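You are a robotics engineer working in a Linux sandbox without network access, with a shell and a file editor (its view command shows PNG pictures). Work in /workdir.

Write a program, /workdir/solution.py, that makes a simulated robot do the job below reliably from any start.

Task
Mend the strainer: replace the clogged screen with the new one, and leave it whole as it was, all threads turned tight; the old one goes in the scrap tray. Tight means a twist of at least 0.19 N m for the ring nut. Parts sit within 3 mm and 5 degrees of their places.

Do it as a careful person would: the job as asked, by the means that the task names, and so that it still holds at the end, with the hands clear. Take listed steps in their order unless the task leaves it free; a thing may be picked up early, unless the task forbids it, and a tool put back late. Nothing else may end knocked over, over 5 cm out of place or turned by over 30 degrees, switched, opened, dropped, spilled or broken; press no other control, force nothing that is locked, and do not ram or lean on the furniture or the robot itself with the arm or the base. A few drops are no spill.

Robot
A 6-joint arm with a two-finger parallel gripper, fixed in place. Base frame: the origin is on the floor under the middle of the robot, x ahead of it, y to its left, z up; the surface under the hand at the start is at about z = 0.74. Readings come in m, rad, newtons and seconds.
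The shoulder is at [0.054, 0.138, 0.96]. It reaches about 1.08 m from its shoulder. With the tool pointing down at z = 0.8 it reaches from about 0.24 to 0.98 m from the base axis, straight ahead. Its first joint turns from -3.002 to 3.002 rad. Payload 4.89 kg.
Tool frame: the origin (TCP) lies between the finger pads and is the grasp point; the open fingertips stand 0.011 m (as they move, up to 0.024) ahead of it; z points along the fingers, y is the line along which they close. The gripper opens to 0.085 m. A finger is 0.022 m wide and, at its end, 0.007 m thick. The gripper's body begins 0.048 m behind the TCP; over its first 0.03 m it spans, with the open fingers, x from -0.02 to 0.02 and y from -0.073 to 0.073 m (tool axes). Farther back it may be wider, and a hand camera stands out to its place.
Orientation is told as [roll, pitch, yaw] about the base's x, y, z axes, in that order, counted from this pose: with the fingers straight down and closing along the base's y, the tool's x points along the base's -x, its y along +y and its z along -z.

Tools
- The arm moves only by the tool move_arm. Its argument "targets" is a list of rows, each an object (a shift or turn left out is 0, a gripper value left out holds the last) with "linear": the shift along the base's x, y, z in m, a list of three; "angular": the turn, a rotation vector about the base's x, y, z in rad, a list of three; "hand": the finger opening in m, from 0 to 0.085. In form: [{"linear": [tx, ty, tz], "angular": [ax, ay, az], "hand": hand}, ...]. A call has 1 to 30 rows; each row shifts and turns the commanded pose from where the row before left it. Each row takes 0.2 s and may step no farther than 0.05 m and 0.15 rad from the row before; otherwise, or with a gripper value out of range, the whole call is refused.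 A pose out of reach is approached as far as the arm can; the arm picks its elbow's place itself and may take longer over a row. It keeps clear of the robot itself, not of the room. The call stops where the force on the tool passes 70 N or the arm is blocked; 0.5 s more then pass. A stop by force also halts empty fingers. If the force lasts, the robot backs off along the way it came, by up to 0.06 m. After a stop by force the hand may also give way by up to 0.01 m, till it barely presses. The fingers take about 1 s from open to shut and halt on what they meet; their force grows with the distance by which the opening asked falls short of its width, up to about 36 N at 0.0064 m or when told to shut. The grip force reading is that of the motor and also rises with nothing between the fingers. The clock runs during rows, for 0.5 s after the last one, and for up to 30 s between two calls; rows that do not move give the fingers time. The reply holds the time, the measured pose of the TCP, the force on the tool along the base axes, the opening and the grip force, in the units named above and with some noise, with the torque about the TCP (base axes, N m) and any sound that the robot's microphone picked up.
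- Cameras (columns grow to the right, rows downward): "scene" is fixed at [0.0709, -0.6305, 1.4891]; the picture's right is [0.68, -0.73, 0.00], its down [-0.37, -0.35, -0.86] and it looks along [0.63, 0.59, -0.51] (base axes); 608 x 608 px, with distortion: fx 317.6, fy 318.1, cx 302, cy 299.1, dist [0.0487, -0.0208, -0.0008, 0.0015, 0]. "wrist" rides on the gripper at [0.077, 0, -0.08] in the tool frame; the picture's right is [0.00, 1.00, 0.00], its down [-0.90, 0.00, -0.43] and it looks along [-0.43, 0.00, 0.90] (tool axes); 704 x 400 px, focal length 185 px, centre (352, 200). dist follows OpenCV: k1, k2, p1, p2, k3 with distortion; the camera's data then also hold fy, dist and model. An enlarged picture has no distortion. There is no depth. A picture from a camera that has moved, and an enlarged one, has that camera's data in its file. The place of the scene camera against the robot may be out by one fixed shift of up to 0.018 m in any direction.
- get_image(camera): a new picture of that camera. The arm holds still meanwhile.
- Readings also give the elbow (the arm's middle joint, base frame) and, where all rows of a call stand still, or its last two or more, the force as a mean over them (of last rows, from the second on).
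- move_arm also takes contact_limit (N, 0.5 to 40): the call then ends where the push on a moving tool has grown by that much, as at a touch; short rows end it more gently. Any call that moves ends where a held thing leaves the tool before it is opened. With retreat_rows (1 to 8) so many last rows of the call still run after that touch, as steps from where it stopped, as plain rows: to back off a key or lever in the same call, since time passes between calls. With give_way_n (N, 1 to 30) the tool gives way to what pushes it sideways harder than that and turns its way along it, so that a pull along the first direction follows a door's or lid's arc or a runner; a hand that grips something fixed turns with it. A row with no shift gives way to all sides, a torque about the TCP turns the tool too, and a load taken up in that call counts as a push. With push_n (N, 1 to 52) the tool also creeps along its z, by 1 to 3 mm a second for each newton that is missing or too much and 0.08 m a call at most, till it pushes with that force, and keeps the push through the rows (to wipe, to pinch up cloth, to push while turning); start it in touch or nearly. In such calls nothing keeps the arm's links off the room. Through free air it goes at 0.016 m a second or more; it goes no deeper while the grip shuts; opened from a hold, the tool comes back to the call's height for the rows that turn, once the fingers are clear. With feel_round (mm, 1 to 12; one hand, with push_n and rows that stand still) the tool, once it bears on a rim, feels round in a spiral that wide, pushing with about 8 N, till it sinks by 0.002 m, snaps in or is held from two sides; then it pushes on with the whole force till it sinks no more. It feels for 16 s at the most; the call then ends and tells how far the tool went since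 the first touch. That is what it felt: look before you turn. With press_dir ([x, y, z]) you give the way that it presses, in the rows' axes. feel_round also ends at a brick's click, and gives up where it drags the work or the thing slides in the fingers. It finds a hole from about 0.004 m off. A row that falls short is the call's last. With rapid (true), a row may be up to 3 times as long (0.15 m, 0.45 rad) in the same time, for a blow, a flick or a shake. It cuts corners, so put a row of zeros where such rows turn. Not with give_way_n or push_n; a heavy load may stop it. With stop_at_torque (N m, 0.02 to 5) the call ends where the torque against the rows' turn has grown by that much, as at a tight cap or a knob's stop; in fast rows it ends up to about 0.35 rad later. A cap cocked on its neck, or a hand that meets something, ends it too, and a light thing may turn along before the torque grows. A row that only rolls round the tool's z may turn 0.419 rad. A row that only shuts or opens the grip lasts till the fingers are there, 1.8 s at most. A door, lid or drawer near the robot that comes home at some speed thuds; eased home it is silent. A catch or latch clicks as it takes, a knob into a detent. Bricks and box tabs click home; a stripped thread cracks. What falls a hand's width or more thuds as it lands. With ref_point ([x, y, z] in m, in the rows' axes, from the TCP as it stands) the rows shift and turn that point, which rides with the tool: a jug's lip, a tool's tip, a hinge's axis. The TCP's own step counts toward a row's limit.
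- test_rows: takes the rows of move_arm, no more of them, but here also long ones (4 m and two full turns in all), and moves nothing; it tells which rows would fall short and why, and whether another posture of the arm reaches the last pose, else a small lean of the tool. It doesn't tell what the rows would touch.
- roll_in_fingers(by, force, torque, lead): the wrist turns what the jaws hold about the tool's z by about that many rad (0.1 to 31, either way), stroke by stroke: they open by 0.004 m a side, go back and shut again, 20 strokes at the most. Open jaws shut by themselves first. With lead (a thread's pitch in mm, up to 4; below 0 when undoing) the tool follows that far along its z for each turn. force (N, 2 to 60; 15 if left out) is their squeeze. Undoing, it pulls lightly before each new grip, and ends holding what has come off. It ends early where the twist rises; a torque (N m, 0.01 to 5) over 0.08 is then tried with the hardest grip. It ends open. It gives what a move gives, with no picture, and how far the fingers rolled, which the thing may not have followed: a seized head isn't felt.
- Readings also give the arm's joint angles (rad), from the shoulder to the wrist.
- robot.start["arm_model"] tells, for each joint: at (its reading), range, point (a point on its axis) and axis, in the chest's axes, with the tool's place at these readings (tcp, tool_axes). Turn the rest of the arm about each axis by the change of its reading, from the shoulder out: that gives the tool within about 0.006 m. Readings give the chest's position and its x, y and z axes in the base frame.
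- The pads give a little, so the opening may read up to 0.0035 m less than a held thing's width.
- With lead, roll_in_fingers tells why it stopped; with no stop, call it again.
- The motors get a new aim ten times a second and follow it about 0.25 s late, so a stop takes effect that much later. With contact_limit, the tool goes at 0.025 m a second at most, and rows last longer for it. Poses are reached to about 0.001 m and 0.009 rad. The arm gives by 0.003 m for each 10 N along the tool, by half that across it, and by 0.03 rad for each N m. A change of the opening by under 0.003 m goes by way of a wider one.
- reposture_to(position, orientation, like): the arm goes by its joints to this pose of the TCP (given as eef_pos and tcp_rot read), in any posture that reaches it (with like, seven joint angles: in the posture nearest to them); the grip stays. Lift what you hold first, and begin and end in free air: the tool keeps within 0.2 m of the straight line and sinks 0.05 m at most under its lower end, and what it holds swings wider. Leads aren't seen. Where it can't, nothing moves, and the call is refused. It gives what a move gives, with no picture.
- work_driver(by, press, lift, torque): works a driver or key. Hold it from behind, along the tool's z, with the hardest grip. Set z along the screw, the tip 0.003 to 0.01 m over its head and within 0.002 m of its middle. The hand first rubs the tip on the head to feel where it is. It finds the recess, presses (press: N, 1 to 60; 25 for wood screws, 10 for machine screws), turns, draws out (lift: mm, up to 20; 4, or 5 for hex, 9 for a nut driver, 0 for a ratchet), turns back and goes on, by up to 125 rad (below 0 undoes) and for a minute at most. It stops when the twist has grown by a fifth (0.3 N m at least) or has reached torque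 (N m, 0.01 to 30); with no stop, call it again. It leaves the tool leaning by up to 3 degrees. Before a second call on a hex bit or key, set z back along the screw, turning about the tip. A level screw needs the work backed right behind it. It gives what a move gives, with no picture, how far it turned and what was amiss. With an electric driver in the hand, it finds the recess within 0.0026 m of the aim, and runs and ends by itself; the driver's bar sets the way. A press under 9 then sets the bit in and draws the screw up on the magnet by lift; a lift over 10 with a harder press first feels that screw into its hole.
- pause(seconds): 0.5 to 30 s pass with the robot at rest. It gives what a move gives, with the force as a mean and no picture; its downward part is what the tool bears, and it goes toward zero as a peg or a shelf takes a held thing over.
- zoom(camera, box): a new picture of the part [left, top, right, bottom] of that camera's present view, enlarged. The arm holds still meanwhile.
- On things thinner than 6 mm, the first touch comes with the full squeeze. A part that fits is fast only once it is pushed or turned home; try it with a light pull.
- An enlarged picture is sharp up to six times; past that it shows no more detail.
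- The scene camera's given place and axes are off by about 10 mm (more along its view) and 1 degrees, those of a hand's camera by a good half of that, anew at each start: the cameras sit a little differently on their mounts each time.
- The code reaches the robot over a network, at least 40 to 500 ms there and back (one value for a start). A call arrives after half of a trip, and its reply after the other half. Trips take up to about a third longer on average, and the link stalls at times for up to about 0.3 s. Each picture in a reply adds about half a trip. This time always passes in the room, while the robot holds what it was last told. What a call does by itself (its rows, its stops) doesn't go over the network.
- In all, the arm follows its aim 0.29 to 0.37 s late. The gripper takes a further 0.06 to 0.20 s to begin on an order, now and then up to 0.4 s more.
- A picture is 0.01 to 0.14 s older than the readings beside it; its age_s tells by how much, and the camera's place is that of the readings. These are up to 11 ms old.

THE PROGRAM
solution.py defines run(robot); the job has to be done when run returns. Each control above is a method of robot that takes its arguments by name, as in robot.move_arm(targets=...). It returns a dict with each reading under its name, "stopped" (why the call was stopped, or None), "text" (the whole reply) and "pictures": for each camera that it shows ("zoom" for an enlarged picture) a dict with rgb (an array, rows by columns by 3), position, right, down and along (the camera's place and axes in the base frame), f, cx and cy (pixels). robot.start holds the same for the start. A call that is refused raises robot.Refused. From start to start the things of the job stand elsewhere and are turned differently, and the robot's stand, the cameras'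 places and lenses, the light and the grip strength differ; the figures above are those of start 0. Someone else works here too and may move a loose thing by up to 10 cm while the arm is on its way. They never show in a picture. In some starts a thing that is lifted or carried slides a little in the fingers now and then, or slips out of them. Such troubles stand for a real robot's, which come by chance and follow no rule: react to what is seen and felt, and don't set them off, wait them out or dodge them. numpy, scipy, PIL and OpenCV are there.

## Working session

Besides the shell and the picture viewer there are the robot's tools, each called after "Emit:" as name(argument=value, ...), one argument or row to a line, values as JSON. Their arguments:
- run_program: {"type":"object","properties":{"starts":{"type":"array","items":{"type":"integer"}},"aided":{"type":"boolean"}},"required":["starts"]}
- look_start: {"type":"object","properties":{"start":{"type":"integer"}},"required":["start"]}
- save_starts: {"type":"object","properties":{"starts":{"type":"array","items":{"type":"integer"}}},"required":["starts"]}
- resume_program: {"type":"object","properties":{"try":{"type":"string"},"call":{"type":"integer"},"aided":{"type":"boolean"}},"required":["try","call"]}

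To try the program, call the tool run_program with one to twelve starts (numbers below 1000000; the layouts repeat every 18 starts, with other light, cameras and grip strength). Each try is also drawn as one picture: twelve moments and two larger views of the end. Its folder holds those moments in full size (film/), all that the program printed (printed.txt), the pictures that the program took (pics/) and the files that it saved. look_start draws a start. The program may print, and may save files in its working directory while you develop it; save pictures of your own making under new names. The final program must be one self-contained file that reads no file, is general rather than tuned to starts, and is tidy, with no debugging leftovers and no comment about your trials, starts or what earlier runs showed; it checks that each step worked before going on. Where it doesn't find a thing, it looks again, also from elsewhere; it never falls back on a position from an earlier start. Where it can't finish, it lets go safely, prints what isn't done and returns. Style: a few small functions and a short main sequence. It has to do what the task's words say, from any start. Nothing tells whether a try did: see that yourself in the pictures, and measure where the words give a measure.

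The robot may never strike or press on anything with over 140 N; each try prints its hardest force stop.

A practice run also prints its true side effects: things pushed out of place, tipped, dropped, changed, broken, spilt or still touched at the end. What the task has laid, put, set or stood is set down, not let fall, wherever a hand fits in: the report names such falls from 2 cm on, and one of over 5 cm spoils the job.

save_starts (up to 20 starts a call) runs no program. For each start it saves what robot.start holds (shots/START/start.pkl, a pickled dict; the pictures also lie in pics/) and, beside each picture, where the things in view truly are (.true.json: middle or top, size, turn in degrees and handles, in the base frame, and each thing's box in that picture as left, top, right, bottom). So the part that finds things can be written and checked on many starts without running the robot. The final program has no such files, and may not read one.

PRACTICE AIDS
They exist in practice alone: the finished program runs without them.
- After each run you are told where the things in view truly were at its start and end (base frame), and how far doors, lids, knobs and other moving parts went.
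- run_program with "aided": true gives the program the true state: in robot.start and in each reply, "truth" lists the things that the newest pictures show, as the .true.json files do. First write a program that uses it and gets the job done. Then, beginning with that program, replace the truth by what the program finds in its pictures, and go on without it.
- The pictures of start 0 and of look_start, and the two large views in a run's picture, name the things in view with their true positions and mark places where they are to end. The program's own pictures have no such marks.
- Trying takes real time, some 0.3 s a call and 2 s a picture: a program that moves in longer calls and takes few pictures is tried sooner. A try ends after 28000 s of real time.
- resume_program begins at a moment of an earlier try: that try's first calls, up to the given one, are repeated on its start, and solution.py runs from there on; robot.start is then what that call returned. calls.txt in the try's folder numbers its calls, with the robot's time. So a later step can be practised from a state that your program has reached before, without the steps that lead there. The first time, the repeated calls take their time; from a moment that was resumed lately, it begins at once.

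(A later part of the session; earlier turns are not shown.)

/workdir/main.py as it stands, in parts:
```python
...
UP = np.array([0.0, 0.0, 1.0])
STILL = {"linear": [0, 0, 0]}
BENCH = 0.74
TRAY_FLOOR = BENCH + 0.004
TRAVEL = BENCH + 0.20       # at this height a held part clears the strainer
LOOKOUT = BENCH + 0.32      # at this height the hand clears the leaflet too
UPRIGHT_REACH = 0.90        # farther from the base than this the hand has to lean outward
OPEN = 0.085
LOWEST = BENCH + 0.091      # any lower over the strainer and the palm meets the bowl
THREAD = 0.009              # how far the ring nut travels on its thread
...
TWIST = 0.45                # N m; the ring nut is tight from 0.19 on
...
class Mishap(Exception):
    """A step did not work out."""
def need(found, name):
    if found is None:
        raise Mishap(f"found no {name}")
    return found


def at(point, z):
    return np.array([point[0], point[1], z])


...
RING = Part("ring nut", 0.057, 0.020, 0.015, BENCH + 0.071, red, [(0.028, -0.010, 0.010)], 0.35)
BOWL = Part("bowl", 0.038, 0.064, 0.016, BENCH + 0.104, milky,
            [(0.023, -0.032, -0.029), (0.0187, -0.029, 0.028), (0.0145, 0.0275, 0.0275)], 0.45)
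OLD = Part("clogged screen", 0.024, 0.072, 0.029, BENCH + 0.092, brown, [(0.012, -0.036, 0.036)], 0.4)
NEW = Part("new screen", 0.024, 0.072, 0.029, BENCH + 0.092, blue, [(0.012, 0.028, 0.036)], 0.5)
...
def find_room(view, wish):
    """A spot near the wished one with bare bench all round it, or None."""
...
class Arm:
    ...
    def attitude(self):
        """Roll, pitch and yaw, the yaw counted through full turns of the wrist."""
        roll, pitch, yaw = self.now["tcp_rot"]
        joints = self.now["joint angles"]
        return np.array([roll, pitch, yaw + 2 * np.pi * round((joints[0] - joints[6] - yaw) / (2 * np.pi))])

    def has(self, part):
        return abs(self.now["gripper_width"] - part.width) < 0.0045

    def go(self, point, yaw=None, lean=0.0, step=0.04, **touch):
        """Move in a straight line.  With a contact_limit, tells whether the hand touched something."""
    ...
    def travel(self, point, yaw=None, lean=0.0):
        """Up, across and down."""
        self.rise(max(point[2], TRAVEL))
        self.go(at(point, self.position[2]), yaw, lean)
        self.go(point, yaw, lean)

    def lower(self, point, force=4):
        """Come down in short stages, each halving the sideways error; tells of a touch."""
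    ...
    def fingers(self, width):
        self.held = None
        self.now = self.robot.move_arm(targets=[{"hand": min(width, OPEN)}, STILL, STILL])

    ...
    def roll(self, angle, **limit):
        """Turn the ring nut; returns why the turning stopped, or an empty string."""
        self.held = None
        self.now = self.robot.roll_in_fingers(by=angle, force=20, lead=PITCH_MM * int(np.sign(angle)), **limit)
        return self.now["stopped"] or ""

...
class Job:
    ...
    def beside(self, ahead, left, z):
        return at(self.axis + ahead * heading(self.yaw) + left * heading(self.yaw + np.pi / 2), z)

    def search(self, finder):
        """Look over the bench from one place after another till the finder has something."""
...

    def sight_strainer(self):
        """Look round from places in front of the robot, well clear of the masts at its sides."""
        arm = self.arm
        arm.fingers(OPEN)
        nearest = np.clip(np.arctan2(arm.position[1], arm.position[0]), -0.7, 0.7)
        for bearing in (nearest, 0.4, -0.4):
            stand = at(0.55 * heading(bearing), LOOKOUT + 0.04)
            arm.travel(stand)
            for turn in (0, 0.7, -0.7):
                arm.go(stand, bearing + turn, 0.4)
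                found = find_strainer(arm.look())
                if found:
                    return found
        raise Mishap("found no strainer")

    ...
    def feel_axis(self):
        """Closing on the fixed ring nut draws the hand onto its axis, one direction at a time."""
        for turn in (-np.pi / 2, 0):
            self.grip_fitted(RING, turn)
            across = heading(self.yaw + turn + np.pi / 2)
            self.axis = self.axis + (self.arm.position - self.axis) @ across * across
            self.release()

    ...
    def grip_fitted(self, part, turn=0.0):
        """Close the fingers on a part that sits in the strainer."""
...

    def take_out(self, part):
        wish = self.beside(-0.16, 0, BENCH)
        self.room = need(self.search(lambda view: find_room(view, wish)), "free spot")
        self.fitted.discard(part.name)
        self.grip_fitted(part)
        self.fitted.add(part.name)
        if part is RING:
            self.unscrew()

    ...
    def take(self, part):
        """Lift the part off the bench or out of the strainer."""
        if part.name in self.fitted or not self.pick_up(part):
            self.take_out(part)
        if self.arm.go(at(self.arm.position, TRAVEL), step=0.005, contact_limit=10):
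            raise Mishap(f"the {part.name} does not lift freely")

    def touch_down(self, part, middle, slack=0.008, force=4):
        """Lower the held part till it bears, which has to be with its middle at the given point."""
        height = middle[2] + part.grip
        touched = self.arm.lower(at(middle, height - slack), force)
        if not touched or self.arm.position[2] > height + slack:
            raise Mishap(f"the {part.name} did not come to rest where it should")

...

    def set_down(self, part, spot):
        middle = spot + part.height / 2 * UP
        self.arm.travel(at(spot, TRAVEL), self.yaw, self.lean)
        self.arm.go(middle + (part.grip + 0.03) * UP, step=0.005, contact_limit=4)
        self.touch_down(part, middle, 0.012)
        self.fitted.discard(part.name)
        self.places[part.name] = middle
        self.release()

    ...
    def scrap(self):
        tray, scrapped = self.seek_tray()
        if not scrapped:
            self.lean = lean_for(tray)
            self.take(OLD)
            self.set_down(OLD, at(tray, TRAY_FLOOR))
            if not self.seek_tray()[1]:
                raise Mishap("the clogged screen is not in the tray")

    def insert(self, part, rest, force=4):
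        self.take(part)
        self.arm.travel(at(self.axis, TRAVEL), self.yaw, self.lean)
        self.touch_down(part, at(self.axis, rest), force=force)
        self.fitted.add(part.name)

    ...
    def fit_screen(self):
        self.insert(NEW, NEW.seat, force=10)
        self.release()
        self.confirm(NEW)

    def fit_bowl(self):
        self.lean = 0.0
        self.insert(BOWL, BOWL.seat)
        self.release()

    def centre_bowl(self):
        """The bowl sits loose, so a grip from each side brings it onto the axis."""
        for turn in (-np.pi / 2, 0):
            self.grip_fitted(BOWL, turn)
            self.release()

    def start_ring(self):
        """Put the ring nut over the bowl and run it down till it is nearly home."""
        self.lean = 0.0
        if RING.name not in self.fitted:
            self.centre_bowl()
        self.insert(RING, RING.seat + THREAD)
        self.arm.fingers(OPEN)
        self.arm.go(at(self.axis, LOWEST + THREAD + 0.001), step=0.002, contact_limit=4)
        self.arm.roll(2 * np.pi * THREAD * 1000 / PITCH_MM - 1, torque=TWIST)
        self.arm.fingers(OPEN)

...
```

```bash
cd /workdir; grep -H inhand runs/03[0-9]_start*/log.txt runs/040_start*/log.txt | awk '{print}' | python3 -c "
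import sys,re
for l in sys.stdin:
    m=re.search(r'runs/(\S+)/log.txt:\s+inhand (.*?) \[(.*?)\] (\S+)',l)
    v=[float(x) for x in m.group(3).split()]
    if abs(v[2])>2 or abs(v[0])>2 or abs(v[1])>2 or float(m.group(4))>2: print(m.group(1),m.group(2),v,m.group(4))
"; echo; grep -v "match\|stages\|lineup" runs/040_start58/log.txt | cut -c1-220 | sed -n 18,60p
```

```text
037_start38 clogged screen [0.2, 0.8, -3.3] 0
037_start50 ring nut [0.5, 0.4, 11.3] 0
037_start50 ring nut [0.8, 1.4, 2.4] 0
037_start51 bowl [-1.7, -2.4, -0.6] 0
037_start55 bowl [-0.5, -0.3, -5.5] 0
037_start56 bowl [-0.9, -0.6, -9.4] 1
037_start56 new screen [1.2, 2.1, 1.2] 0
037_start56 bowl [-0.1, 1.0, -4.3] 1
040_start50 clogged screen [0.6, 0.5, -2.3] 0
040_start50 bowl [-0.5, -1.0, -2.8] 1
040_start52 new screen [1.1, 2.1, -0.6] 0
040_start58 bowl [-0.1, 0.2, -14.4] 1
040_start58 bowl [0.3, 0.1, -19.7] 0

> 124 set_down ring nut [0.3 0.5 0.7]
> 128 touch_down ring nut [0.3 0.5 0.8] 0.012
   inhand ring nut [0.2 0.4 0.4] 2
134 move_arm 313.2 [0.2821, 0.4545, 0.7658] [-0.002, 0.0, 1.056] [0.2, -0.3, 0.1] 0.0551 stopped in row 4: the force on the tool changed by as much as was aske []
135 move_arm 314.9 [0.282, 0.4545, 0.7658] [0.0, 0.0, 1.056] [-0.6, 0.0, 0.4] 0.0803  []
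> 136 take_out bowl
141 move_arm 324.4 [0.3612, 0.4366, 1.06] [-0.004, -0.154, 1.051] [0.4, 0.6, -0.7] 0.0737  []
157 move_arm 351.0 [0.4509, 0.5925, 0.8614] [0.002, 0.0, 1.052] [-0.4, -0.5, 0.0] 0.0364  []
> 158 set_down bowl [0.4 0.3 0.7]
> 161 touch_down bowl [0.4 0.3 0.8] 0.012
   inhand bowl [ -0.1   0.2 -14.4] 1
164 move_arm 367.9 [0.3718, 0.343, 0.803] [-0.007, 0.0, 1.052] [0.3, 0.2, -0.6] 0.036 stopped in row 5: the force on the tool changed by as much as was aske []
!! 164 touch_down the bowl did not come to rest where it should
!! 164 set_down the bowl did not come to rest where it should
> 164 let_go
> 164 set_down bowl [0.4 0.3 0.7]
> 168 touch_down bowl [0.4 0.3 0.8] 0.012
   inhand bowl [  0.3   0.1 -19.7] 0
171 move_arm 381.5 [0.3721, 0.3436, 0.8076] [0.001, 0.002, 1.052] [0.4, -1.2, 0.4] 0.036 stopped in row 3: the force on the tool changed by as much as was aske []
!! 171 touch_down the bowl did not come to rest where it should
!! 171 set_down the bowl did not come to rest where it should
172 move_arm 383.2 [0.3732, 0.3431, 0.8076] [0.001, 0.002, 1.052] [0.1, 0.8, -0.1] 0.0612  []
> 173 take_out bowl
178 move_arm 396.1 [0.3607, 0.4375, 1.0603] [0.0, -0.152, 1.052] [1.3, 0.3, -0.4] 0.073  []
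191 move_arm 418.4 [0.4504, 0.5917, 0.8609] [0.005, -0.002, 1.05] [-0.5, -0.1, 0.2] 0.0235  []
!! 191 take_out the fingers did not close on the bowl
> 191 let_go
192 move_arm 420.3 [0.4504, 0.5917, 0.8609] [0.005, -0.002, 1.05] [0.5, -0.2, -0.7] 0.0485  []
> 193 pick_up bowl
194 move_arm 426.1 [0.4512, 0.5919, 0.9396] [0.005, -0.002, 1.05] [0.7, -0.4, 1.1] 0.0735  []
> 194 seek bowl
231 move_arm 479.9 [0.3725, 0.3448, 0.7879] [0.0, 0.0, 1.581] [0.7, -0.1, 0.7] 0.0364  []
> 233 set_down bowl [0.4 0.3 0.7]
> 236 touch_down bowl [0.4 0.3 0.8] 0.012
   inhand bowl [-0.8 -0.9 -0.3] 0
241 move_arm 503.6 [0.372, 0.3442, 0.788] [-0.001, -0.002, 1.046] [-0.2, 0.3, -0.8] 0.0364 stopped in row 5: the force on the tool changed by as much as was aske []
242 move_arm 505.3 [0.3709, 0.3438, 0.7881] [-0.001, -0.002, 1.046] [-0.3, 0.3, -0.9] 0.0618  []
> 247 take_out clogged screen
251 move_arm 517.0 [0.3613, 0.4374, 1.0602] [-0.002, -0.15, 1.046] [0.0, -0.1, 1.2] 0.0596  []
260 move_arm 533.1 [0.4509, 0.5938, 0.8611] [-0.005, -0.002, 1.051] [0.2, -0.2, 0.0] 0.0235  []
> 261 set_down clogged screen [0.7 0.3 0.7]
> 264 touch_down clogged screen [0.7 0.3 0.8] 0.012
   inhand clogged screen [-0.1 -0.7 -0.3] 0
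```

```bash
cd /workdir; cp main.py main_v2.py; python3 - <<'EOF'
s=open('main.py').read()
def rep(a,b):
    global s
    assert s.count(a)==1,(s.count(a),a)
    s=s.replace(a,b)
rep('''TRAVEL = BENCH + 0.20       # at this height a held part clears the strainer
''','''TRAVEL = BENCH + 0.20       # at this height the hand clears the strainer
CARRY = BENCH + 0.22        # at this height a held part does, even one that has slid down
SLIDE = 0.035               # the most that a part can slide down and still be held
''')
rep('''    def take_out(self, part):
        wish = self.beside(-0.16, 0, BENCH)
        self.room = need(self.search(lambda view: find_room(view, wish)), "free spot")
        self.fitted.discard(part.name)
''','''    def take_out(self, part):
        self.room = self.seek_room()
        self.fitted.discard(part.name)
''')
rep('''    def sight_strainer(self):''','''    def seek_room(self):
        wish = self.beside(-0.16, 0, BENCH)
        return need(self.search(lambda view: find_room(view, wish)), "free spot")

    def sight_strainer(self):''')
rep('''        if self.arm.go(at(self.arm.position, TRAVEL), step=0.005, contact_limit=10):
            raise Mishap(f"the {part.name} does not lift freely")
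''','''        if self.arm.go(at(self.arm.position, CARRY), step=0.005, contact_limit=10):
            raise Mishap(f"the {part.name} does not lift freely")
        self.fitted.discard(part.name)
''')
rep('''    def touch_down(self, part, middle, slack=0.008, force=4):
        """Lower the held part till it bears, which has to be with its middle at the given point."""
        height = middle[2] + part.grip
        touched = self.arm.lower(at(middle, height - slack), force)
''','''    def touch_down(self, part, middle, slack, force=4):
        """Lower the held part till it bears, at most `slack` before its middle is due at the point."""
        height = middle[2] + part.grip
        touched = self.arm.lower(at(middle, height - 0.012), force)
''')
rep('''    def set_down(self, part, spot):
        middle = spot + part.height / 2 * UP
        self.arm.travel(at(spot, TRAVEL), self.yaw, self.lean)
        self.arm.go(middle + (part.grip + 0.03) * UP, step=0.005, contact_limit=4)
        self.touch_down(part, middle, 0.012)
        self.fitted.discard(part.name)
''','''    def set_down(self, part, spot, slack=SLIDE):
        middle = spot + part.height / 2 * UP
        self.arm.travel(at(spot, CARRY), self.yaw, self.lean)
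        if self.arm.go(middle + (part.grip + SLIDE) * UP, step=0.005, contact_limit=4):
            raise Mishap(f"something is in the way of the {part.name}")
        self.touch_down(part, middle, slack)
''')
rep('''            self.set_down(OLD, at(tray, TRAY_FLOOR))
''','''            self.set_down(OLD, at(tray, TRAY_FLOOR), slack=0.017)
''')
rep('''    def insert(self, part, rest, force=4):
        self.take(part)
        self.arm.travel(at(self.axis, TRAVEL), self.yaw, self.lean)
        self.touch_down(part, at(self.axis, rest), force=force)
''','''    def insert(self, part, rest, slack, force=4):
        self.take(part)
        self.arm.travel(at(self.axis, CARRY), self.yaw, self.lean)
        self.touch_down(part, at(self.axis, rest), slack, force)
''')
rep("self.insert(NEW, NEW.seat, force=10)","self.insert(NEW, NEW.seat, slack=0.008, force=10)")
rep("self.insert(BOWL, BOWL.seat)","self.insert(BOWL, BOWL.seat, slack=SLIDE)")
rep("self.insert(RING, RING.seat + THREAD)","self.insert(RING, RING.seat + THREAD, slack=0.012)")
rep('''        arm = self.arm
        try:
            if arm.held and arm.has(arm.held):
                self.set_down(arm.held, at(self.room, BENCH))
        except Mishap as mishap:
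            print(f"While letting go: {mishap}")
''','''        arm = self.arm
        for room in (lambda: self.room, self.seek_room):
            try:
                if arm.held and arm.has(arm.held):
                    self.set_down(arm.held, at(room(), BENCH))
            except (Mishap, arm.robot.Refused) as mishap:
                print(f"While letting go: {mishap}")
''')
open('main.py','w').write(s)
EOF
cp main.py solution.py; python3 -c "import solution"; grep -v "match\|stages\|lineup" runs/037_start50/log.txt | cut -c1-200 | sed -n 8,22p
```

```text
78 move_arm 143.3 [0.557, 0.4866, 0.8299] [0.0, -0.005, 1.061] [-2.0, 2.3, 1.4] 0.0551  []
79 move_arm 145.6 [0.5579, 0.4857, 0.8301] [0.0, -0.005, 1.061] [-0.3, -0.5, -0.1] 0.0805  []
!! bowl ref [0.0, 0.0] -45.0 ring -45.0
!! axis [0.557, 0.4866, 0.811] [-1.03, 0.65, 0.0]
> 86 take_out ring nut
91 move_arm 162.9 [0.4692, 0.3299, 1.0585] [0.005, -0.148, 1.054] [-0.2, -0.3, 0.2] 0.0851  []
116 move_arm 210.1 [0.5576, 0.4875, 0.8312] [0.002, 0.0, 1.067] [-2.5, 1.6, 1.0] 0.0551  []
117 roll_in_fingers 273.7 [0.5571, 0.4865, 0.8377] [-0.007, -0.004, -3.11] [-0.1, -0.7, -0.1] 0.0689  ['fingers rolled: -11.537', 'strokes: 6']
119 roll_in_fingers 324.1 [0.5572, 0.4864, 0.8405] [-0.009, -0.005, -3.11] [-0.3, -0.1, -0.7] 0.0552 it has come off its thread and is still held ['fingers rolled: -9.425', 'strokes: 4']
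120 move_arm 325.9 [0.5572, 0.4864, 0.8405] [-0.009, -0.005, -3.11] [0.3, 0.7, 0.8] 0.0552  []
> 121 set_down ring nut [0.5 0.3 0.7]
> 125 touch_down ring nut [0.5 0.3 0.8] 0.012
   inhand ring nut [ 0.5  0.4 11.3] 0
132 move_arm 358.4 [0.4793, 0.3481, 0.7602] [0.0, -0.003, 1.054] [0.4, -1.0, 0.0] 0.0548 stopped in row 3: the force on the tool changed by as much as was aske []
133 move_arm 360.4 [0.4793, 0.3481, 0.7602] [0.0, -0.003, 1.054] [-0.4, 0.9, 0.5] 0.0802  []
```

Emit:
run_program(
  starts=[100,101,102,103,104,105,106,107,108,109,110,111],
)

```text
start 100: the program ran to its end; ended at 977 s after 460 calls; force stops 0; side effects: none; picture: runs/041_start100/film.png
truly, at the start (base frame, m): new screen middle [0.396, 0.519, 0.776], turned 46.0 degrees; strainer bowl middle [0.557, 0.557, 0.844], turned -45.0 degrees; ring nut middle [0.557, 0.557, 0.811], turned -45.0 degrees; clogged screen middle [0.557, 0.557, 0.832], turned -45.0 degrees; scrap tray top [0.762, 0.281, 0.744], turned -45.0 degrees
truly, at the end (base frame, m): new screen middle [0.557, 0.557, 0.832], turned 49.0 degrees; strainer bowl middle [0.557, 0.557, 0.844], turned -45.0 degrees; ring nut middle [0.557, 0.557, 0.811], turned -61.0 degrees; clogged screen middle [0.761, 0.279, 0.78], turned -45.0 degrees; scrap tray top [0.762, 0.281, 0.744], turned -45.0 degrees; scrap tray middle [0.762, 0.281, 0.755], turned -45.0 degrees; leaflet middle [0.59, 0.77, 0.873], turned -40.0 degrees
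The strainer is mended.

start 101: the program ran to its end; ended at 959 s after 435 calls; force stops 0; side effects: none; picture: runs/041_start101/film.png
truly, at the start (base frame, m): new screen middle [0.735, 0.668, 0.776], turned 178.0 degrees; strainer bowl middle [0.663, 0.593, 0.844], turned -45.0 degrees; ring nut middle [0.663, 0.593, 0.811], turned -45.0 degrees; clogged screen middle [0.663, 0.593, 0.832], turned -45.0 degrees
truly, at the end (base frame, m): new screen middle [0.664, 0.593, 0.832], turned 178.0 degrees; strainer bowl middle [0.664, 0.593, 0.844], turned -45.0 degrees; ring nut middle [0.663, 0.593, 0.811], turned -43.0 degrees; clogged screen middle [0.866, 0.314, 0.78], turned -45.0 degrees; scrap tray top [0.868, 0.317, 0.744], turned -45.0 degrees; scrap tray middle [0.868, 0.317, 0.755], turned -45.0 degrees
The strainer is mended.

start 102: the program ran to its end; ended at 1036 s after 418 calls; force stops 0; side effects: none; picture: runs/041_start102/film.png
truly, at the start (base frame, m): new screen middle [0.955, 0.145, 0.776], turned -153.0 degrees; strainer bowl middle [0.888, 0.1, 0.844], turned -90.0 degrees; ring nut middle [0.888, 0.1, 0.811], turned -90.0 degrees; clogged screen middle [0.888, 0.1, 0.832], turned -90.0 degrees; scrap tray top [0.838, -0.24, 0.744], turned -90.0 degrees
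truly, at the end (base frame, m): new screen middle [0.888, 0.1, 0.832], turned -154.0 degrees; strainer bowl middle [0.888, 0.099, 0.844], turned -91.0 degrees; ring nut middle [0.888, 0.1, 0.811], turned -91.0 degrees; clogged screen middle [0.837, -0.24, 0.78], turned -89.0 degrees; scrap tray top [0.838, -0.24, 0.744], turned -90.0 degrees; scrap tray middle [0.838, -0.24, 0.755], turned -90.0 degrees
The strainer is mended.

start 103: the program ran to its end; ended at 933 s after 423 calls; force stops 0; side effects: none; picture: runs/041_start103/film.png
truly, at the start (base frame, m): new screen middle [0.711, 0.459, 0.776], turned -19.0 degrees; strainer bowl middle [0.699, 0.557, 0.844], turned -45.0 degrees; ring nut middle [0.699, 0.557, 0.811], turned -45.0 degrees; clogged screen middle [0.699, 0.557, 0.832], turned -45.0 degrees; scrap tray top [0.904, 0.281, 0.744], turned -45.0 degrees
truly, at the end (base frame, m): new screen middle [0.699, 0.558, 0.832], turned -19.0 degrees; strainer bowl middle [0.699, 0.557, 0.844], turned -45.0 degrees; ring nut middle [0.699, 0.557, 0.811], turned -95.0 degrees; clogged screen middle [0.901, 0.279, 0.78], turned -41.0 degrees; scrap tray top [0.904, 0.281, 0.744], turned -45.0 degrees; leaflet middle [0.876, 0.636, 0.873], turned -46.0 degrees; scrap tray middle [0.904, 0.281, 0.755], turned -45.0 degrees
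The strainer is mended.

start 104: the program ran to its end; ended at 985 s after 452 calls; force stops 0; side effects: none; picture: runs/041_start104/film.png
truly, at the start (base frame, m): new screen middle [0.368, 0.447, 0.776], turned 2.0 degrees; strainer bowl middle [0.557, 0.487, 0.844], turned -45.0 degrees; ring nut middle [0.557, 0.487, 0.811], turned -45.0 degrees; clogged screen middle [0.557, 0.487, 0.832], turned -45.0 degrees; scrap tray top [0.762, 0.211, 0.744], turned -45.0 degrees; scrap tray middle [0.762, 0.211, 0.755], turned -45.0 degrees
truly, at the end (base frame, m): new screen middle [0.556, 0.486, 0.832], turned 3.0 degrees; strainer bowl middle [0.557, 0.487, 0.844], turned -46.0 degrees; ring nut middle [0.557, 0.487, 0.811], turned -47.0 degrees; clogged screen middle [0.761, 0.209, 0.78], turned -42.0 degrees; scrap tray top [0.762, 0.211, 0.744], turned -45.0 degrees; scrap tray middle [0.762, 0.211, 0.755], turned -45.0 degrees
The strainer is mended.

start 105: the program ran to its end; ended at 939 s after 458 calls; force stops 0; side effects: none; picture: runs/041_start105/film.png
truly, at the start (base frame, m): new screen middle [0.587, 0.41, 0.776], turned -18.0 degrees; strainer bowl middle [0.699, 0.557, 0.844], turned -45.0 degrees; ring nut middle [0.699, 0.557, 0.811], turned -45.0 degrees; clogged screen middle [0.699, 0.557, 0.832], turned -45.0 degrees; scrap tray top [0.904, 0.281, 0.744], turned -45.0 degrees
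truly, at the end (base frame, m): new screen middle [0.698, 0.557, 0.832], turned -22.0 degrees; strainer bowl middle [0.698, 0.557, 0.844], turned -46.0 degrees; ring nut middle [0.699, 0.557, 0.811], turned -47.0 degrees; clogged screen middle [0.902, 0.278, 0.78], turned -42.0 degrees; scrap tray top [0.904, 0.281, 0.744], turned -45.0 degrees; scrap tray middle [0.904, 0.281, 0.755], turned -45.0 degrees
The strainer is mended.

start 106: the program ran to its end; ended at 1004 s after 437 calls; force stops 0; side effects: none; picture: runs/041_start106/film.png
truly, at the start (base frame, m): new screen middle [0.323, 0.683, 0.776], turned -85.0 degrees; strainer bowl middle [0.557, 0.628, 0.844], turned -45.0 degrees; ring nut middle [0.557, 0.628, 0.811], turned -45.0 degrees; clogged screen middle [0.557, 0.628, 0.832], turned -45.0 degrees; scrap tray top [0.762, 0.352, 0.744], turned -45.0 degrees
truly, at the end (base frame, m): new screen middle [0.557, 0.628, 0.832], turned -86.0 degrees; strainer bowl middle [0.557, 0.628, 0.844], turned -45.0 degrees; ring nut middle [0.557, 0.628, 0.811], turned -45.0 degrees; clogged screen middle [0.761, 0.351, 0.78], turned -44.0 degrees; scrap tray top [0.762, 0.352, 0.744], turned -45.0 degrees; scrap tray middle [0.762, 0.352, 0.755], turned -45.0 degrees
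The strainer is mended.

start 107: the program ran to its end; ended at 975 s after 424 calls; force stops 0; side effects: none; picture: runs/041_start107/film.png
truly, at the start (base frame, m): new screen middle [0.305, 0.323, 0.776], turned 69.0 degrees; strainer bowl middle [0.557, 0.486, 0.844], turned -45.0 degrees; ring nut middle [0.557, 0.486, 0.811], turned -45.0 degrees; clogged screen middle [0.557, 0.486, 0.832], turned -45.0 degrees; scrap tray top [0.762, 0.211, 0.744], turned -45.0 degrees
truly, at the end (base frame, m): new screen middle [0.557, 0.486, 0.832], turned 69.0 degrees; strainer bowl middle [0.557, 0.487, 0.844], turned -46.0 degrees; ring nut middle [0.557, 0.486, 0.811], turned -44.0 degrees; clogged screen middle [0.76, 0.208, 0.78], turned -45.0 degrees; scrap tray top [0.762, 0.211, 0.744], turned -45.0 degrees; scrap tray middle [0.762, 0.211, 0.755], turned -45.0 degrees
The strainer is mended.

start 108: the program ran to its end; ended at 989 s after 435 calls; force stops 0; side effects: none; picture: runs/041_start108/film.png
truly, at the start (base frame, m): new screen middle [0.456, 0.656, 0.776], turned 133.0 degrees; strainer bowl middle [0.663, 0.522, 0.844], turned -45.0 degrees; ring nut middle [0.663, 0.522, 0.811], turned -45.0 degrees; clogged screen middle [0.663, 0.522, 0.832], turned -45.0 degrees; scrap tray top [0.868, 0.246, 0.744], turned -45.0 degrees
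truly, at the end (base frame, m): new screen middle [0.664, 0.522, 0.832], turned 134.0 degrees; strainer bowl middle [0.664, 0.522, 0.844], turned -46.0 degrees; ring nut middle [0.663, 0.522, 0.811], turned -47.0 degrees; clogged screen middle [0.866, 0.244, 0.78], turned -44.0 degrees; scrap tray top [0.868, 0.246, 0.744], turned -45.0 degrees; scrap tray middle [0.868, 0.246, 0.755], turned -45.0 degrees
The strainer is mended.

start 109: the program ran to its end; ended at 982 s after 432 calls; force stops 0; side effects: none; picture: runs/041_start109/film.png
truly, at the start (base frame, m): new screen middle [0.523, 0.464, 0.776], turned -163.0 degrees; strainer bowl middle [0.663, 0.522, 0.844], turned -45.0 degrees; ring nut middle [0.663, 0.522, 0.811], turned -45.0 degrees; clogged screen middle [0.663, 0.522, 0.832], turned -45.0 degrees
truly, at the end (base frame, m): new screen middle [0.663, 0.522, 0.832], turned -163.0 degrees; strainer bowl middle [0.663, 0.521, 0.844], turned -46.0 degrees; ring nut middle [0.663, 0.522, 0.811], turned -48.0 degrees; clogged screen middle [0.867, 0.244, 0.78], turned -45.0 degrees; scrap tray top [0.868, 0.246, 0.744], turned -45.0 degrees; scrap tray middle [0.868, 0.246, 0.755], turned -45.0 degrees
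The strainer is mended.

start 110: the program ran to its end; ended at 1069 s after 453 calls; force stops 0; side effects: none; picture: runs/041_start110/film.png
truly, at the start (base frame, m): new screen middle [0.306, 0.692, 0.776], turned 136.0 degrees; strainer bowl middle [0.628, 0.628, 0.844], turned -45.0 degrees; ring nut middle [0.628, 0.628, 0.811], turned -45.0 degrees; clogged screen middle [0.628, 0.628, 0.832], turned -45.0 degrees; scrap tray top [0.833, 0.352, 0.744], turned -45.0 degrees
truly, at the end (base frame, m): new screen middle [0.628, 0.629, 0.832], turned 137.0 degrees; strainer bowl middle [0.628, 0.628, 0.844], turned -45.0 degrees; ring nut middle [0.628, 0.628, 0.811], turned -45.0 degrees; clogged screen middle [0.829, 0.348, 0.78], turned -45.0 degrees; scrap tray top [0.833, 0.352, 0.744], turned -45.0 degrees; scrap tray middle [0.833, 0.352, 0.755], turned -45.0 degrees
The strainer is mended.

start 111: the program ran to its end; ended at 1042 s after 425 calls; force stops 0; side effects: none; picture: runs/041_start111/film.png
truly, at the start (base frame, m): new screen middle [0.327, 0.75, 0.776], turned 33.0 degrees; strainer bowl middle [0.592, 0.663, 0.844], turned -45.0 degrees; ring nut middle [0.592, 0.663, 0.811], turned -45.0 degrees; clogged screen middle [0.592, 0.663, 0.832], turned -45.0 degrees; scrap tray top [0.798, 0.388, 0.744], turned -45.0 degrees
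truly, at the end (base frame, m): new screen middle [0.592, 0.663, 0.832], turned 33.0 degrees; strainer bowl middle [0.593, 0.664, 0.844], turned -46.0 degrees; ring nut middle [0.592, 0.663, 0.811], turned -100.0 degrees; clogged screen middle [0.796, 0.385, 0.78], turned -45.0 degrees; scrap tray top [0.798, 0.388, 0.744], turned -45.0 degrees; scrap tray middle [0.798, 0.388, 0.755], turned -45.0 degrees
The strainer is mended.
```

View /workdir/runs/041_start100/film.png

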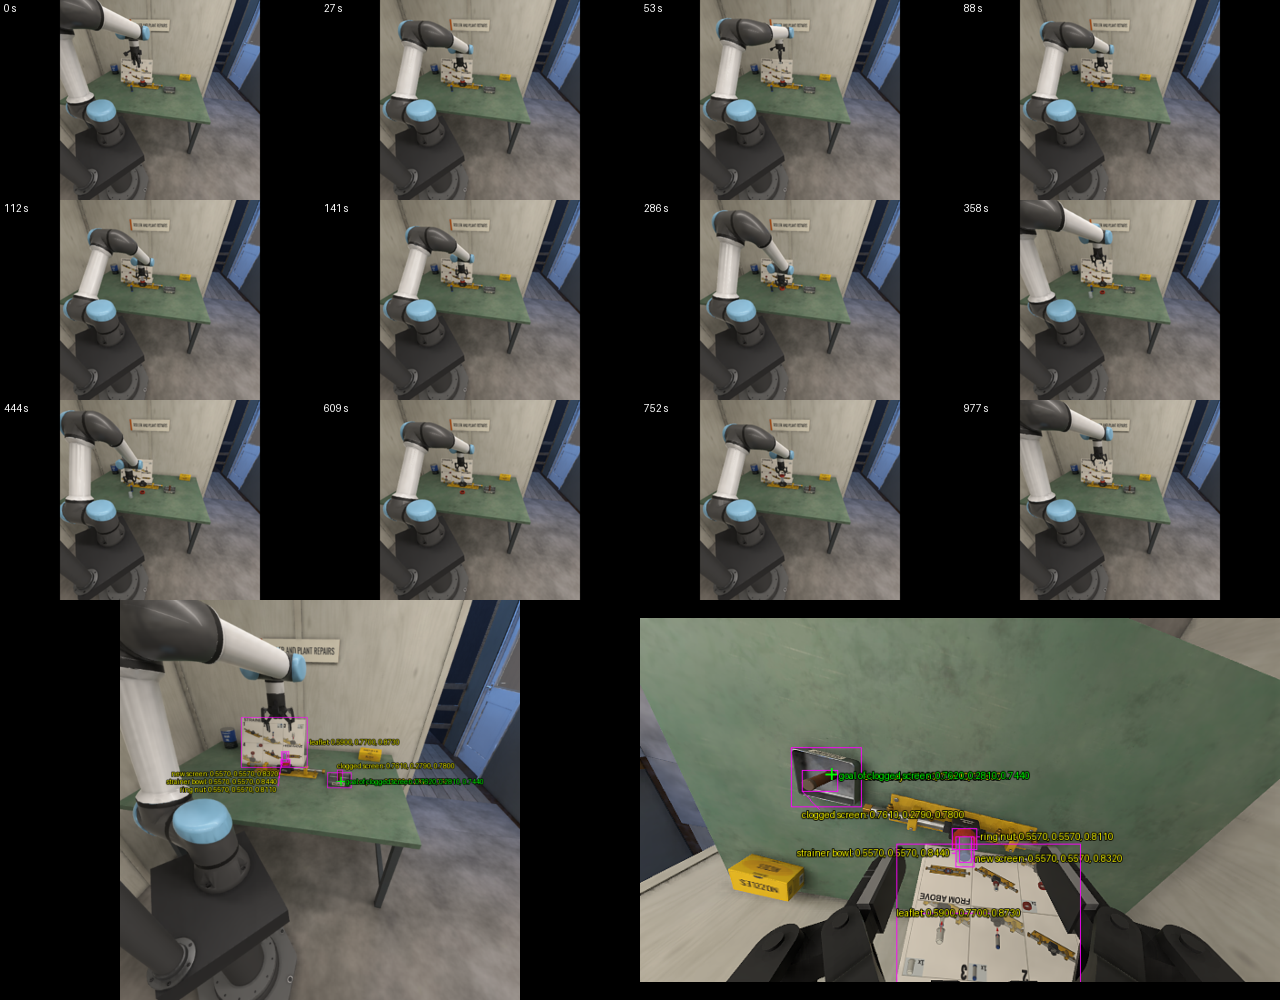

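```bash
cd /workdir; cat elib.py | head -60; for s in 100 103 111; do echo == $s; grep -n roll runs/041_start$s/calls.txt | cut -c1-250; tail -3 runs/041_start$s/calls.txt | cut -c1-200; done
```

```text
import numpy as np
ST=dict(linear=[0,0,0])
class E:
    def __init__(s,r): s.r=r; s.now=r.start
    def yaw(s): return [t['yaw'] for t in s.r.get_image(camera='wrist')['truth'] if t['name']=='ring nut'][0]
    def mv(s,rows,**k): s.now=s.r.move_arm(targets=rows,**k); return s.now
    def hand(s,w): s.mv([dict(hand=w),ST,ST])
    def hy(s): return np.degrees(s.now['joint angles'][0]-s.now['joint angles'][6])
    def roll(s,by,**k):
        s.now=s.r.roll_in_fingers(by=by,**k); print('roll',by,k,s.now['text'].split('chest axes')[1].split('\n')[1:],'ring',s.yaw(),'hand %.1f'%s.hy(),s.now['eef_pos'])
    def align(s):
        d=((s.yaw()-s.hy()+15)%30-15); s.mv([dict(angular=[0,0,np.radians(d)/3])]*3+[ST])
    def sweep(s,step,n,lim=0.7):
        o=[]
        for i in range(n):
            s.mv([dict(angular=[0,0,step]),ST]); m=s.now['moment'][2]
            o.append('%.2f/%d/%.1f'%(m,s.yaw(),s.hy()))
            if abs(m)>lim: break
        print(*o)
    def centre(s):
        s.hand(0.085); d=s.now['joint angles'][6]
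        s.mv([dict(angular=[0,0,d/25])]*25+[ST]); s.align(); s.hand(0); print('gripped',s.yaw(),'%.1f'%s.hy(),s.now['gripper_width'],s.now['gripper_force'],s.now['eef_pos'])
    def sw(s,step,n,lim=0.48,lead=True):
        o=[]
        for i in range(n):
            r=s.mv([dict(angular=[0,0,step],linear=[0,0,lead*step*0.003/2/np.pi]),ST,ST])
            x=r['text'].split('chest axes')[-1].split('\n')[1:]
            o.append('%d:%.2f%s'%(s.yaw(),r['moment'][2],x if x else ''))
            if abs(r['moment'][2])>lim: break
        print(*o, 'F',r['contact_force'])
    def goto(s,p,**k):
        d=np.array(p)-np.array(s.now['eef_pos']); n=int(np.linalg.norm(d)/0.004)+3; s.mv([dict(linear=(d/n).tolist())]*n+[ST],**k)
    def tr(s):
        print([(t['name'],t['centre'],t['yaw'],t['tilt']) for t in s.r.get_image(camera='wrist')['truth'] if t['name'] in('ring nut','strainer bowl','new screen')])
    def wrist0(s):
        s.hand(0.085); d=s.now['joint angles'][6]; s.mv([dict(angular=[0,0,d/25])]*25+[ST])
    def P(s): return np.array(s.now['eef_pos'])
    def fine(s,p,tol=0.00015,n=8,gain=1.0):
        o=[]
        for i in range(n):
            d=np.array(p)-s.P(); o.append((d[:2]*1000).round(1).tolist())
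            if np.linalg.norm(d[:2])<tol: break
            s.mv([dict(linear=(gain*d).tolist()),ST,ST])
        return o
    def turnto(s,deg):
        d=np.radians(deg-s.hy()); n=int(abs(d)/0.14)+1; s.mv([dict(angular=[0,0,d/n])]*n+[ST])
    def law(s,p0):
        s.hand(0.085); s.goto(p0+[0,0,0.002])
        for i in range(3):
            s.now=s.r.roll_in_fingers(by=7,force=20,lead=3,torque=0.45)
            if s.now['stopped']: break
            s.goto(p0)
        y=s.yaw(); s.hand(0.085); s.goto(p0); s.turnto((y+15)%30); s.hand(0)
        o=[]
        for i in range(14):
            r=s.mv([dict(angular=[0,0,0.04]),ST,ST]); o.append('%.2f(%.1f)'%(-r['moment'][2],np.hypot(*r['moment'][:2])))
        print("  stop at",y,*o,[(t["centre"][:2],t["yaw"]) for t in s.r.get_image(camera="wrist")["truth"] if t["name"]=="strainer bowl"])
    def loosen(s,p0):
        s.now=s.r.roll_in_fingers(by=-4,force=20,lead=-3); s.hand(0.085); s.goto(p0+[0,0,0.028])
    def place(s,p0,off,turn=0):
== 100
104:104 218.0 s roll_in_fingers
106:106 266.9 s roll_in_fingers
394:394 838.4 s roll_in_fingers
448:448 947.1 s roll_in_fingers
451:451 963.1 s roll_in_fingers
458 974.0 s move_arm
459 976.0 s move_arm
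460 977.1 s move_arm
== 103
95:95 206.5 s roll_in_fingers
97:97 255.5 s roll_in_fingers
364:364 802.8 s roll_in_fingers
411:411 903.2 s roll_in_fingers
414:414 919.0 s roll_in_fingers
421 929.8 s move_arm
422 931.8 s move_arm
423 932.9 s move_arm
== 111
96:96 243.9 s roll_in_fingers
98:98 283.8 s roll_in_fingers
361:361 887.1 s roll_in_fingers
413:413 1009.1 s roll_in_fingers
416:416 1025.3 s roll_in_fingers
423 1038.2 s move_arm
424 1040.3 s move_arm
425 1041.7 s move_arm
```

```bash
cd /workdir; cat > meas.py <<'EOF'

def run(robot):
    job=Job(robot); arm=job.arm
    def tru():
        return [t for t in robot.get_image(camera='wrist')['truth'] if t['name']=='ring nut'][0]
    t=tru(); job.axis=np.array(t['centre']); job.yaw=arm.attitude[2]
    job.feel_axis()
    y=tru()['yaw']
    job.grip_fitted(RING,np.radians((y+15-np.degrees(job.yaw)+15)%30-15))
    for sign,n in ((-1,10),(1,14)):
        o=[]
        for i in range(n):
            r=robot.move_arm(targets=[dict(angular=[0,0,sign*0.015 if sign<0 else 0.03]),STILL,STILL]); o.append('%.2f/%d'%(-sign*r['moment'][2],tru()['yaw']))
            if sign<0 and r['moment'][2]>0.3: break
        print('tightening' if sign<0 else 'undoing','from',y,*o)
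EOF
cat main.py meas.py > solution.py
```

```text
(no output)
```

Emit:
resume_program(
  try="041_start100",
  call=460,
  aided=true,
)

```text
start 100: the program ran to its end; ended at 1095 s after 88 calls; force stops 0; side effects: filter ring is still touched; picture: runs/042_start100/film.png
truly, at the start (base frame, m): new screen middle [0.396, 0.519, 0.776], turned 46.0 degrees; strainer bowl middle [0.557, 0.557, 0.844], turned -45.0 degrees; ring nut middle [0.557, 0.557, 0.811], turned -45.0 degrees; clogged screen middle [0.557, 0.557, 0.832], turned -45.0 degrees; scrap tray top [0.762, 0.281, 0.744], turned -45.0 degrees
truly, at the end (base frame, m): new screen middle [0.557, 0.556, 0.832], turned 48.0 degrees; strainer bowl middle [0.556, 0.557, 0.844], turned -46.0 degrees; ring nut middle [0.557, 0.557, 0.811], turned -22.0 degrees; clogged screen middle [0.761, 0.279, 0.78], turned -45.0 degrees; scrap tray top [0.762, 0.281, 0.744], turned -45.0 degrees; leaflet middle [0.59, 0.77, 0.873], turned -40.0 degrees; scrap tray middle [0.762, 0.281, 0.755], turned -45.0 degrees
tightening from -45.0 0.27/-45 0.77/-45
undoing from -45.0 0.23/-45 0.31/-43 0.01/-41 0.02/-39 0.05/-38 0.05/-36 0.03/-34 0.02/-33 0.05/-31 0.03/-29 0.04/-27 0.06/-26 0.05/-24 0.14/-22
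```

Emit:
resume_program(
  try="041_start103",
  call=423,
  aided=true,
)

```text
start 103: the program ran to its end; ended at 1078 s after 105 calls; force stops 0; side effects: filter ring is still touched; picture: runs/043_start103/film.png
truly, at the start (base frame, m): new screen middle [0.711, 0.459, 0.776], turned -19.0 degrees; strainer bowl middle [0.699, 0.557, 0.844], turned -45.0 degrees; ring nut middle [0.699, 0.557, 0.811], turned -45.0 degrees; clogged screen middle [0.699, 0.557, 0.832], turned -45.0 degrees; scrap tray top [0.904, 0.281, 0.744], turned -45.0 degrees
truly, at the end (base frame, m): new screen middle [0.699, 0.557, 0.832], turned -19.0 degrees; strainer bowl middle [0.698, 0.558, 0.844], turned -83.0 degrees; ring nut middle [0.699, 0.557, 0.82], turned -35.0 degrees; clogged screen middle [0.902, 0.278, 0.78], turned -42.0 degrees; scrap tray top [0.904, 0.281, 0.744], turned -45.0 degrees; leaflet middle [0.876, 0.636, 0.873], turned -46.0 degrees; scrap tray middle [0.904, 0.281, 0.755], turned -45.0 degrees
tightening from -51.0 0.01/-52 0.08/-52 0.03/-53 0.01/-54 0.03/-55 0.04/-56 0.03/-57 0.07/-58 0.03/-58 0.06/-59
undoing from -51.0 0.01/-58 0.03/-56 0.07/-54 0.04/-53 0.04/-51 0.07/-49 0.03/-48 -0.00/-46 -0.00/-44 0.01/-42 0.04/-40 -0.00/-39 -0.02/-37 0.01/-35
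```

Emit:
resume_program(
  try="041_start111",
  call=425,
  aided=true,
)

```text
start 111: the program ran to its end; ended at 1167 s after 82 calls; force stops 0; side effects: filter ring is still touched; picture: runs/044_start111/film.png
truly, at the start (base frame, m): new screen middle [0.327, 0.75, 0.776], turned 33.0 degrees; strainer bowl middle [0.592, 0.663, 0.844], turned -45.0 degrees; ring nut middle [0.592, 0.663, 0.811], turned -45.0 degrees; clogged screen middle [0.592, 0.663, 0.832], turned -45.0 degrees; scrap tray top [0.798, 0.388, 0.744], turned -45.0 degrees
truly, at the end (base frame, m): new screen middle [0.592, 0.664, 0.832], turned 33.0 degrees; strainer bowl middle [0.592, 0.664, 0.844], turned -52.0 degrees; ring nut middle [0.592, 0.663, 0.811], turned -100.0 degrees; clogged screen middle [0.794, 0.385, 0.78], turned -45.0 degrees; scrap tray top [0.798, 0.388, 0.744], turned -45.0 degrees; leaflet middle [0.861, 0.748, 0.873], turned -53.0 degrees; scrap tray middle [0.798, 0.388, 0.755], turned -45.0 degrees
tightening from -102.0 0.54/-102
undoing from -102.0 0.39/-102 0.75/-102 0.73/-102 0.49/-101 0.70/-101 0.66/-101 0.38/-101 0.65/-100 0.45/-100 0.43/-100 0.45/-100 0.38/-100 0.17/-100 0.20/-100
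```

```bash
cd /workdir; cp main.py solution.py
```

```text
(no output)
```

```bash
cd /workdir; cat > solution.py <<'EOF'
def run(robot):
    print(robot.start['time_s'],robot.start['eef_pos'])
    for t in robot.get_image(camera='wrist')['truth']: print(t['name'],t.get('centre'),t.get('yaw'),t.get('tilt'))
EOF
for s in 041_start103 043_start103; do echo == $s; ls runs/$s; grep -n roll runs/$s/calls.txt | cut -c1-250; tail -2 runs/$s/calls.txt; done
```

```text
== 041_start103
calls.txt
film
film.png
pics
printed.txt
solution.py
95:95 206.5 s roll_in_fingers
97:97 255.5 s roll_in_fingers
364:364 802.8 s roll_in_fingers
411:411 903.2 s roll_in_fingers
414:414 919.0 s roll_in_fingers
422 931.8 s move_arm
423 932.9 s move_arm
== 043_start103
calls.txt
film
film.png
pics
printed.txt
solution.py
95:95 205.6 s roll_in_fingers
97:97 254.6 s roll_in_fingers
364:364 801.5 s roll_in_fingers
411:411 904.6 s roll_in_fingers
414:414 928.2 s roll_in_fingers
527 1077.4 s move_arm
528 1077.5 s get_image
```

Emit:
resume_program(
  try="041_start103",
  call=423,
  aided=true,
)

```text
start 103: the program ran to its end; ended at 942 s after 1 calls; force stops 0; side effects: none; picture: runs/045_start103/film.png
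truly, at the start (base frame, m): new screen middle [0.711, 0.459, 0.776], turned -19.0 degrees; strainer bowl middle [0.699, 0.557, 0.844], turned -45.0 degrees; ring nut middle [0.699, 0.557, 0.811], turned -45.0 degrees; clogged screen middle [0.699, 0.557, 0.832], turned -45.0 degrees; scrap tray top [0.904, 0.281, 0.744], turned -45.0 degrees
truly, at the end (base frame, m): new screen middle [0.699, 0.557, 0.832], turned -19.0 degrees; strainer bowl middle [0.698, 0.558, 0.844], turned -83.0 degrees; ring nut middle [0.699, 0.557, 0.82], turned -51.0 degrees; clogged screen middle [0.902, 0.278, 0.78], turned -42.0 degrees; scrap tray top [0.904, 0.281, 0.744], turned -45.0 degrees; leaflet middle [0.876, 0.636, 0.873], turned -46.0 degrees
942.3 [0.6088, 0.4003, 1.0855]
new screen [0.699, 0.557, 0.832] -19.0 0
strainer bowl [0.698, 0.558, 0.844] -83.0 0
ring nut [0.699, 0.557, 0.82] -51.0 0
clogged screen [0.902, 0.278, 0.78] -42.0 0
scrap tray None -45.0 None
leaflet [0.876, 0.636, 0.873] -46.0 0
```

Emit:
resume_program(
  try="041_start100",
  call=460,
  aided=true,
)

```text
start 100: the program ran to its end; ended at 976 s after 1 calls; force stops 0; side effects: none; picture: runs/046_start100/film.png
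truly, at the start (base frame, m): new screen middle [0.396, 0.519, 0.776], turned 46.0 degrees; strainer bowl middle [0.557, 0.557, 0.844], turned -45.0 degrees; ring nut middle [0.557, 0.557, 0.811], turned -45.0 degrees; clogged screen middle [0.557, 0.557, 0.832], turned -45.0 degrees; scrap tray top [0.762, 0.281, 0.744], turned -45.0 degrees
truly, at the end (base frame, m): new screen middle [0.557, 0.556, 0.832], turned 48.0 degrees; strainer bowl middle [0.556, 0.557, 0.844], turned -46.0 degrees; ring nut middle [0.557, 0.557, 0.811], turned -45.0 degrees; clogged screen middle [0.761, 0.279, 0.78], turned -45.0 degrees; scrap tray top [0.762, 0.281, 0.744], turned -45.0 degrees; scrap tray middle [0.762, 0.281, 0.755], turned -45.0 degrees
976.4 [0.4689, 0.4018, 1.0642]
new screen [0.557, 0.556, 0.832] 48.0 0
strainer bowl [0.556, 0.557, 0.844] -46.0 0
ring nut [0.557, 0.557, 0.811] -45.0 0
clogged screen [0.761, 0.279, 0.78] -45.0 0
scrap tray None -45.0 None
scrap tray [0.762, 0.281, 0.755] -45.0 0
```

```bash
cd /workdir; cp main.py solution.py
```

```text
(no output)
```

```bash
cd /workdir; cat > meas2.py <<'EOF'

def run(robot):
    job=Job(robot); arm=job.arm
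    def tru(tag=''):
        T=robot.get_image(camera='wrist')['truth']
        print(tag,arm.now['eef_pos'],[(t['name'][:6],t['centre'],t['yaw'],t['tilt']) for t in T if t['name'] in('ring nut','strainer bowl','new screen')])
        return [t for t in T if t['name']=='ring nut'][0]
    t=tru(); job.axis=np.array([0.6988,0.5572,0.811]); job.yaw=arm.attitude[2]
    job.grip_fitted(RING); tru('gripped')
    for i in range(2):
        arm.fingers(OPEN); arm.go(at(job.axis, LOWEST + THREAD + 0.001), step=0.002, contact_limit=4)
        s=arm.roll(7,torque=TWIST); print(arm.now['text'].split('chest axes')[-1].split('\n')[1:]); tru('rolled')
    arm.fingers(OPEN)
    job.centre_bowl(); tru('centred')
    for i in range(2):
        job.grip_fitted(RING); tru('gripped')
        s=arm.roll(7,torque=TWIST); print(arm.now['text'].split('chest axes')[-1].split('\n')[1:]); tru('rolled')
EOF
cat main.py meas2.py > solution.py; ls runs/043_start103/film runs/043_start103/pics | head -30
```

```text
runs/043_start103/film:
00_0s.png
01_27s.png
02_64s.png
03_88s.png
04_112s.png
05_255s.png
06_321s.png
07_443s.png
08_552s.png
09_683s.png
10_1004s.png
11_1078s.png

runs/043_start103/pics:
471_wrist.json
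471_wrist.png
515_wrist.json
515_wrist.png
531_wrist.json
531_wrist.png
533_wrist.json
533_wrist.png
535_wrist.json
535_wrist.png
537_wrist.json
537_wrist.png
539_wrist.json
539_wrist.png
541_wrist.json
```

Emit:
resume_program(
  try="041_start103",
  call=423,
  aided=true,
)

```text
start 103: the program ran to its end; ended at 1193 s after 95 calls; force stops 0; side effects: none; picture: runs/047_start103/film.png
truly, at the start (base frame, m): new screen middle [0.711, 0.459, 0.776], turned -19.0 degrees; strainer bowl middle [0.699, 0.557, 0.844], turned -45.0 degrees; ring nut middle [0.699, 0.557, 0.811], turned -45.0 degrees; clogged screen middle [0.699, 0.557, 0.832], turned -45.0 degrees; scrap tray top [0.904, 0.281, 0.744], turned -45.0 degrees
truly, at the end (base frame, m): new screen middle [0.699, 0.557, 0.832], turned -19.0 degrees; strainer bowl middle [0.699, 0.557, 0.844], turned -83.0 degrees; ring nut middle [0.699, 0.557, 0.811], turned -42.0 degrees; clogged screen middle [0.902, 0.278, 0.78], turned -42.0 degrees; scrap tray top [0.904, 0.281, 0.744], turned -45.0 degrees; leaflet middle [0.876, 0.636, 0.873], turned -46.0 degrees; scrap tray middle [0.904, 0.281, 0.755], turned -45.0 degrees
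 [0.6088, 0.4003, 1.0855] [('new sc', [0.699, 0.557, 0.832], -19.0, 0), ('strain', [0.698, 0.558, 0.844], -83.0, 0), ('ring n', [0.699, 0.557, 0.82], -51.0, 0)]
gripped [0.6987, 0.5572, 0.8315] [('new sc', [0.699, 0.557, 0.832], -19.0, 0), ('strain', [0.698, 0.558, 0.844], -83.0, 0), ('ring n', [0.699, 0.557, 0.82], -51.0, 0)]
['fingers rolled: 6.999', 'strokes: 4']
rolled [0.6988, 0.5571, 0.8386] [('new sc', [0.699, 0.557, 0.832], -19.0, 0), ('strain', [0.698, 0.558, 0.844], -83.0, 0), ('ring n', [0.699, 0.557, 0.817], -92.0, 0)]
['fingers rolled: 6.999', 'strokes: 4']
rolled [0.6986, 0.557, 0.8388] [('new sc', [0.699, 0.557, 0.832], -19.0, 0), ('strain', [0.698, 0.558, 0.844], -83.0, 0), ('ring n', [0.699, 0.557, 0.814], -134.0, 0)]
centred [0.6983, 0.5574, 0.9397] [('new sc', [0.699, 0.557, 0.832], -19.0, 0), ('strain', [0.699, 0.557, 0.844], -83.0, 0), ('ring n', [0.699, 0.557, 0.814], -134.0, 0)]
gripped [0.6981, 0.5566, 0.8316] [('new sc', [0.699, 0.557, 0.832], -19.0, 0), ('strain', [0.699, 0.557, 0.844], -83.0, 0), ('ring n', [0.699, 0.557, 0.814], -134.0, 0)]
['fingers rolled: 4.503', 'strokes: 4', 'stopped: the twist at the wrist rose to the torque asked for']
rolled [0.6993, 0.5571, 0.83] [('new sc', [0.699, 0.557, 0.832], -19.0, 0), ('strain', [0.699, 0.557, 0.844], -83.0, 0), ('ring n', [0.699, 0.557, 0.811], -46.0, 0)]
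gripped [0.6983, 0.5569, 0.8306] [('new sc', [0.699, 0.557, 0.832], -19.0, 0), ('strain', [0.699, 0.557, 0.844], -83.0, 0), ('ring n', [0.699, 0.557, 0.811], -46.0, 0)]
['fingers rolled: 0.087', 'strokes: 2', 'stopped: the twist at the wrist rose to the torque asked for']
rolled [0.6982, 0.5569, 0.8308] [('new sc', [0.699, 0.557, 0.832], -19.0, 0), ('strain', [0.699, 0.557, 0.844], -83.0, 0), ('ring n', [0.699, 0.557, 0.811], -42.0, 0)]
```

```bash
cd /workdir; cp main.py solution.py
```

```text
(no output)
```

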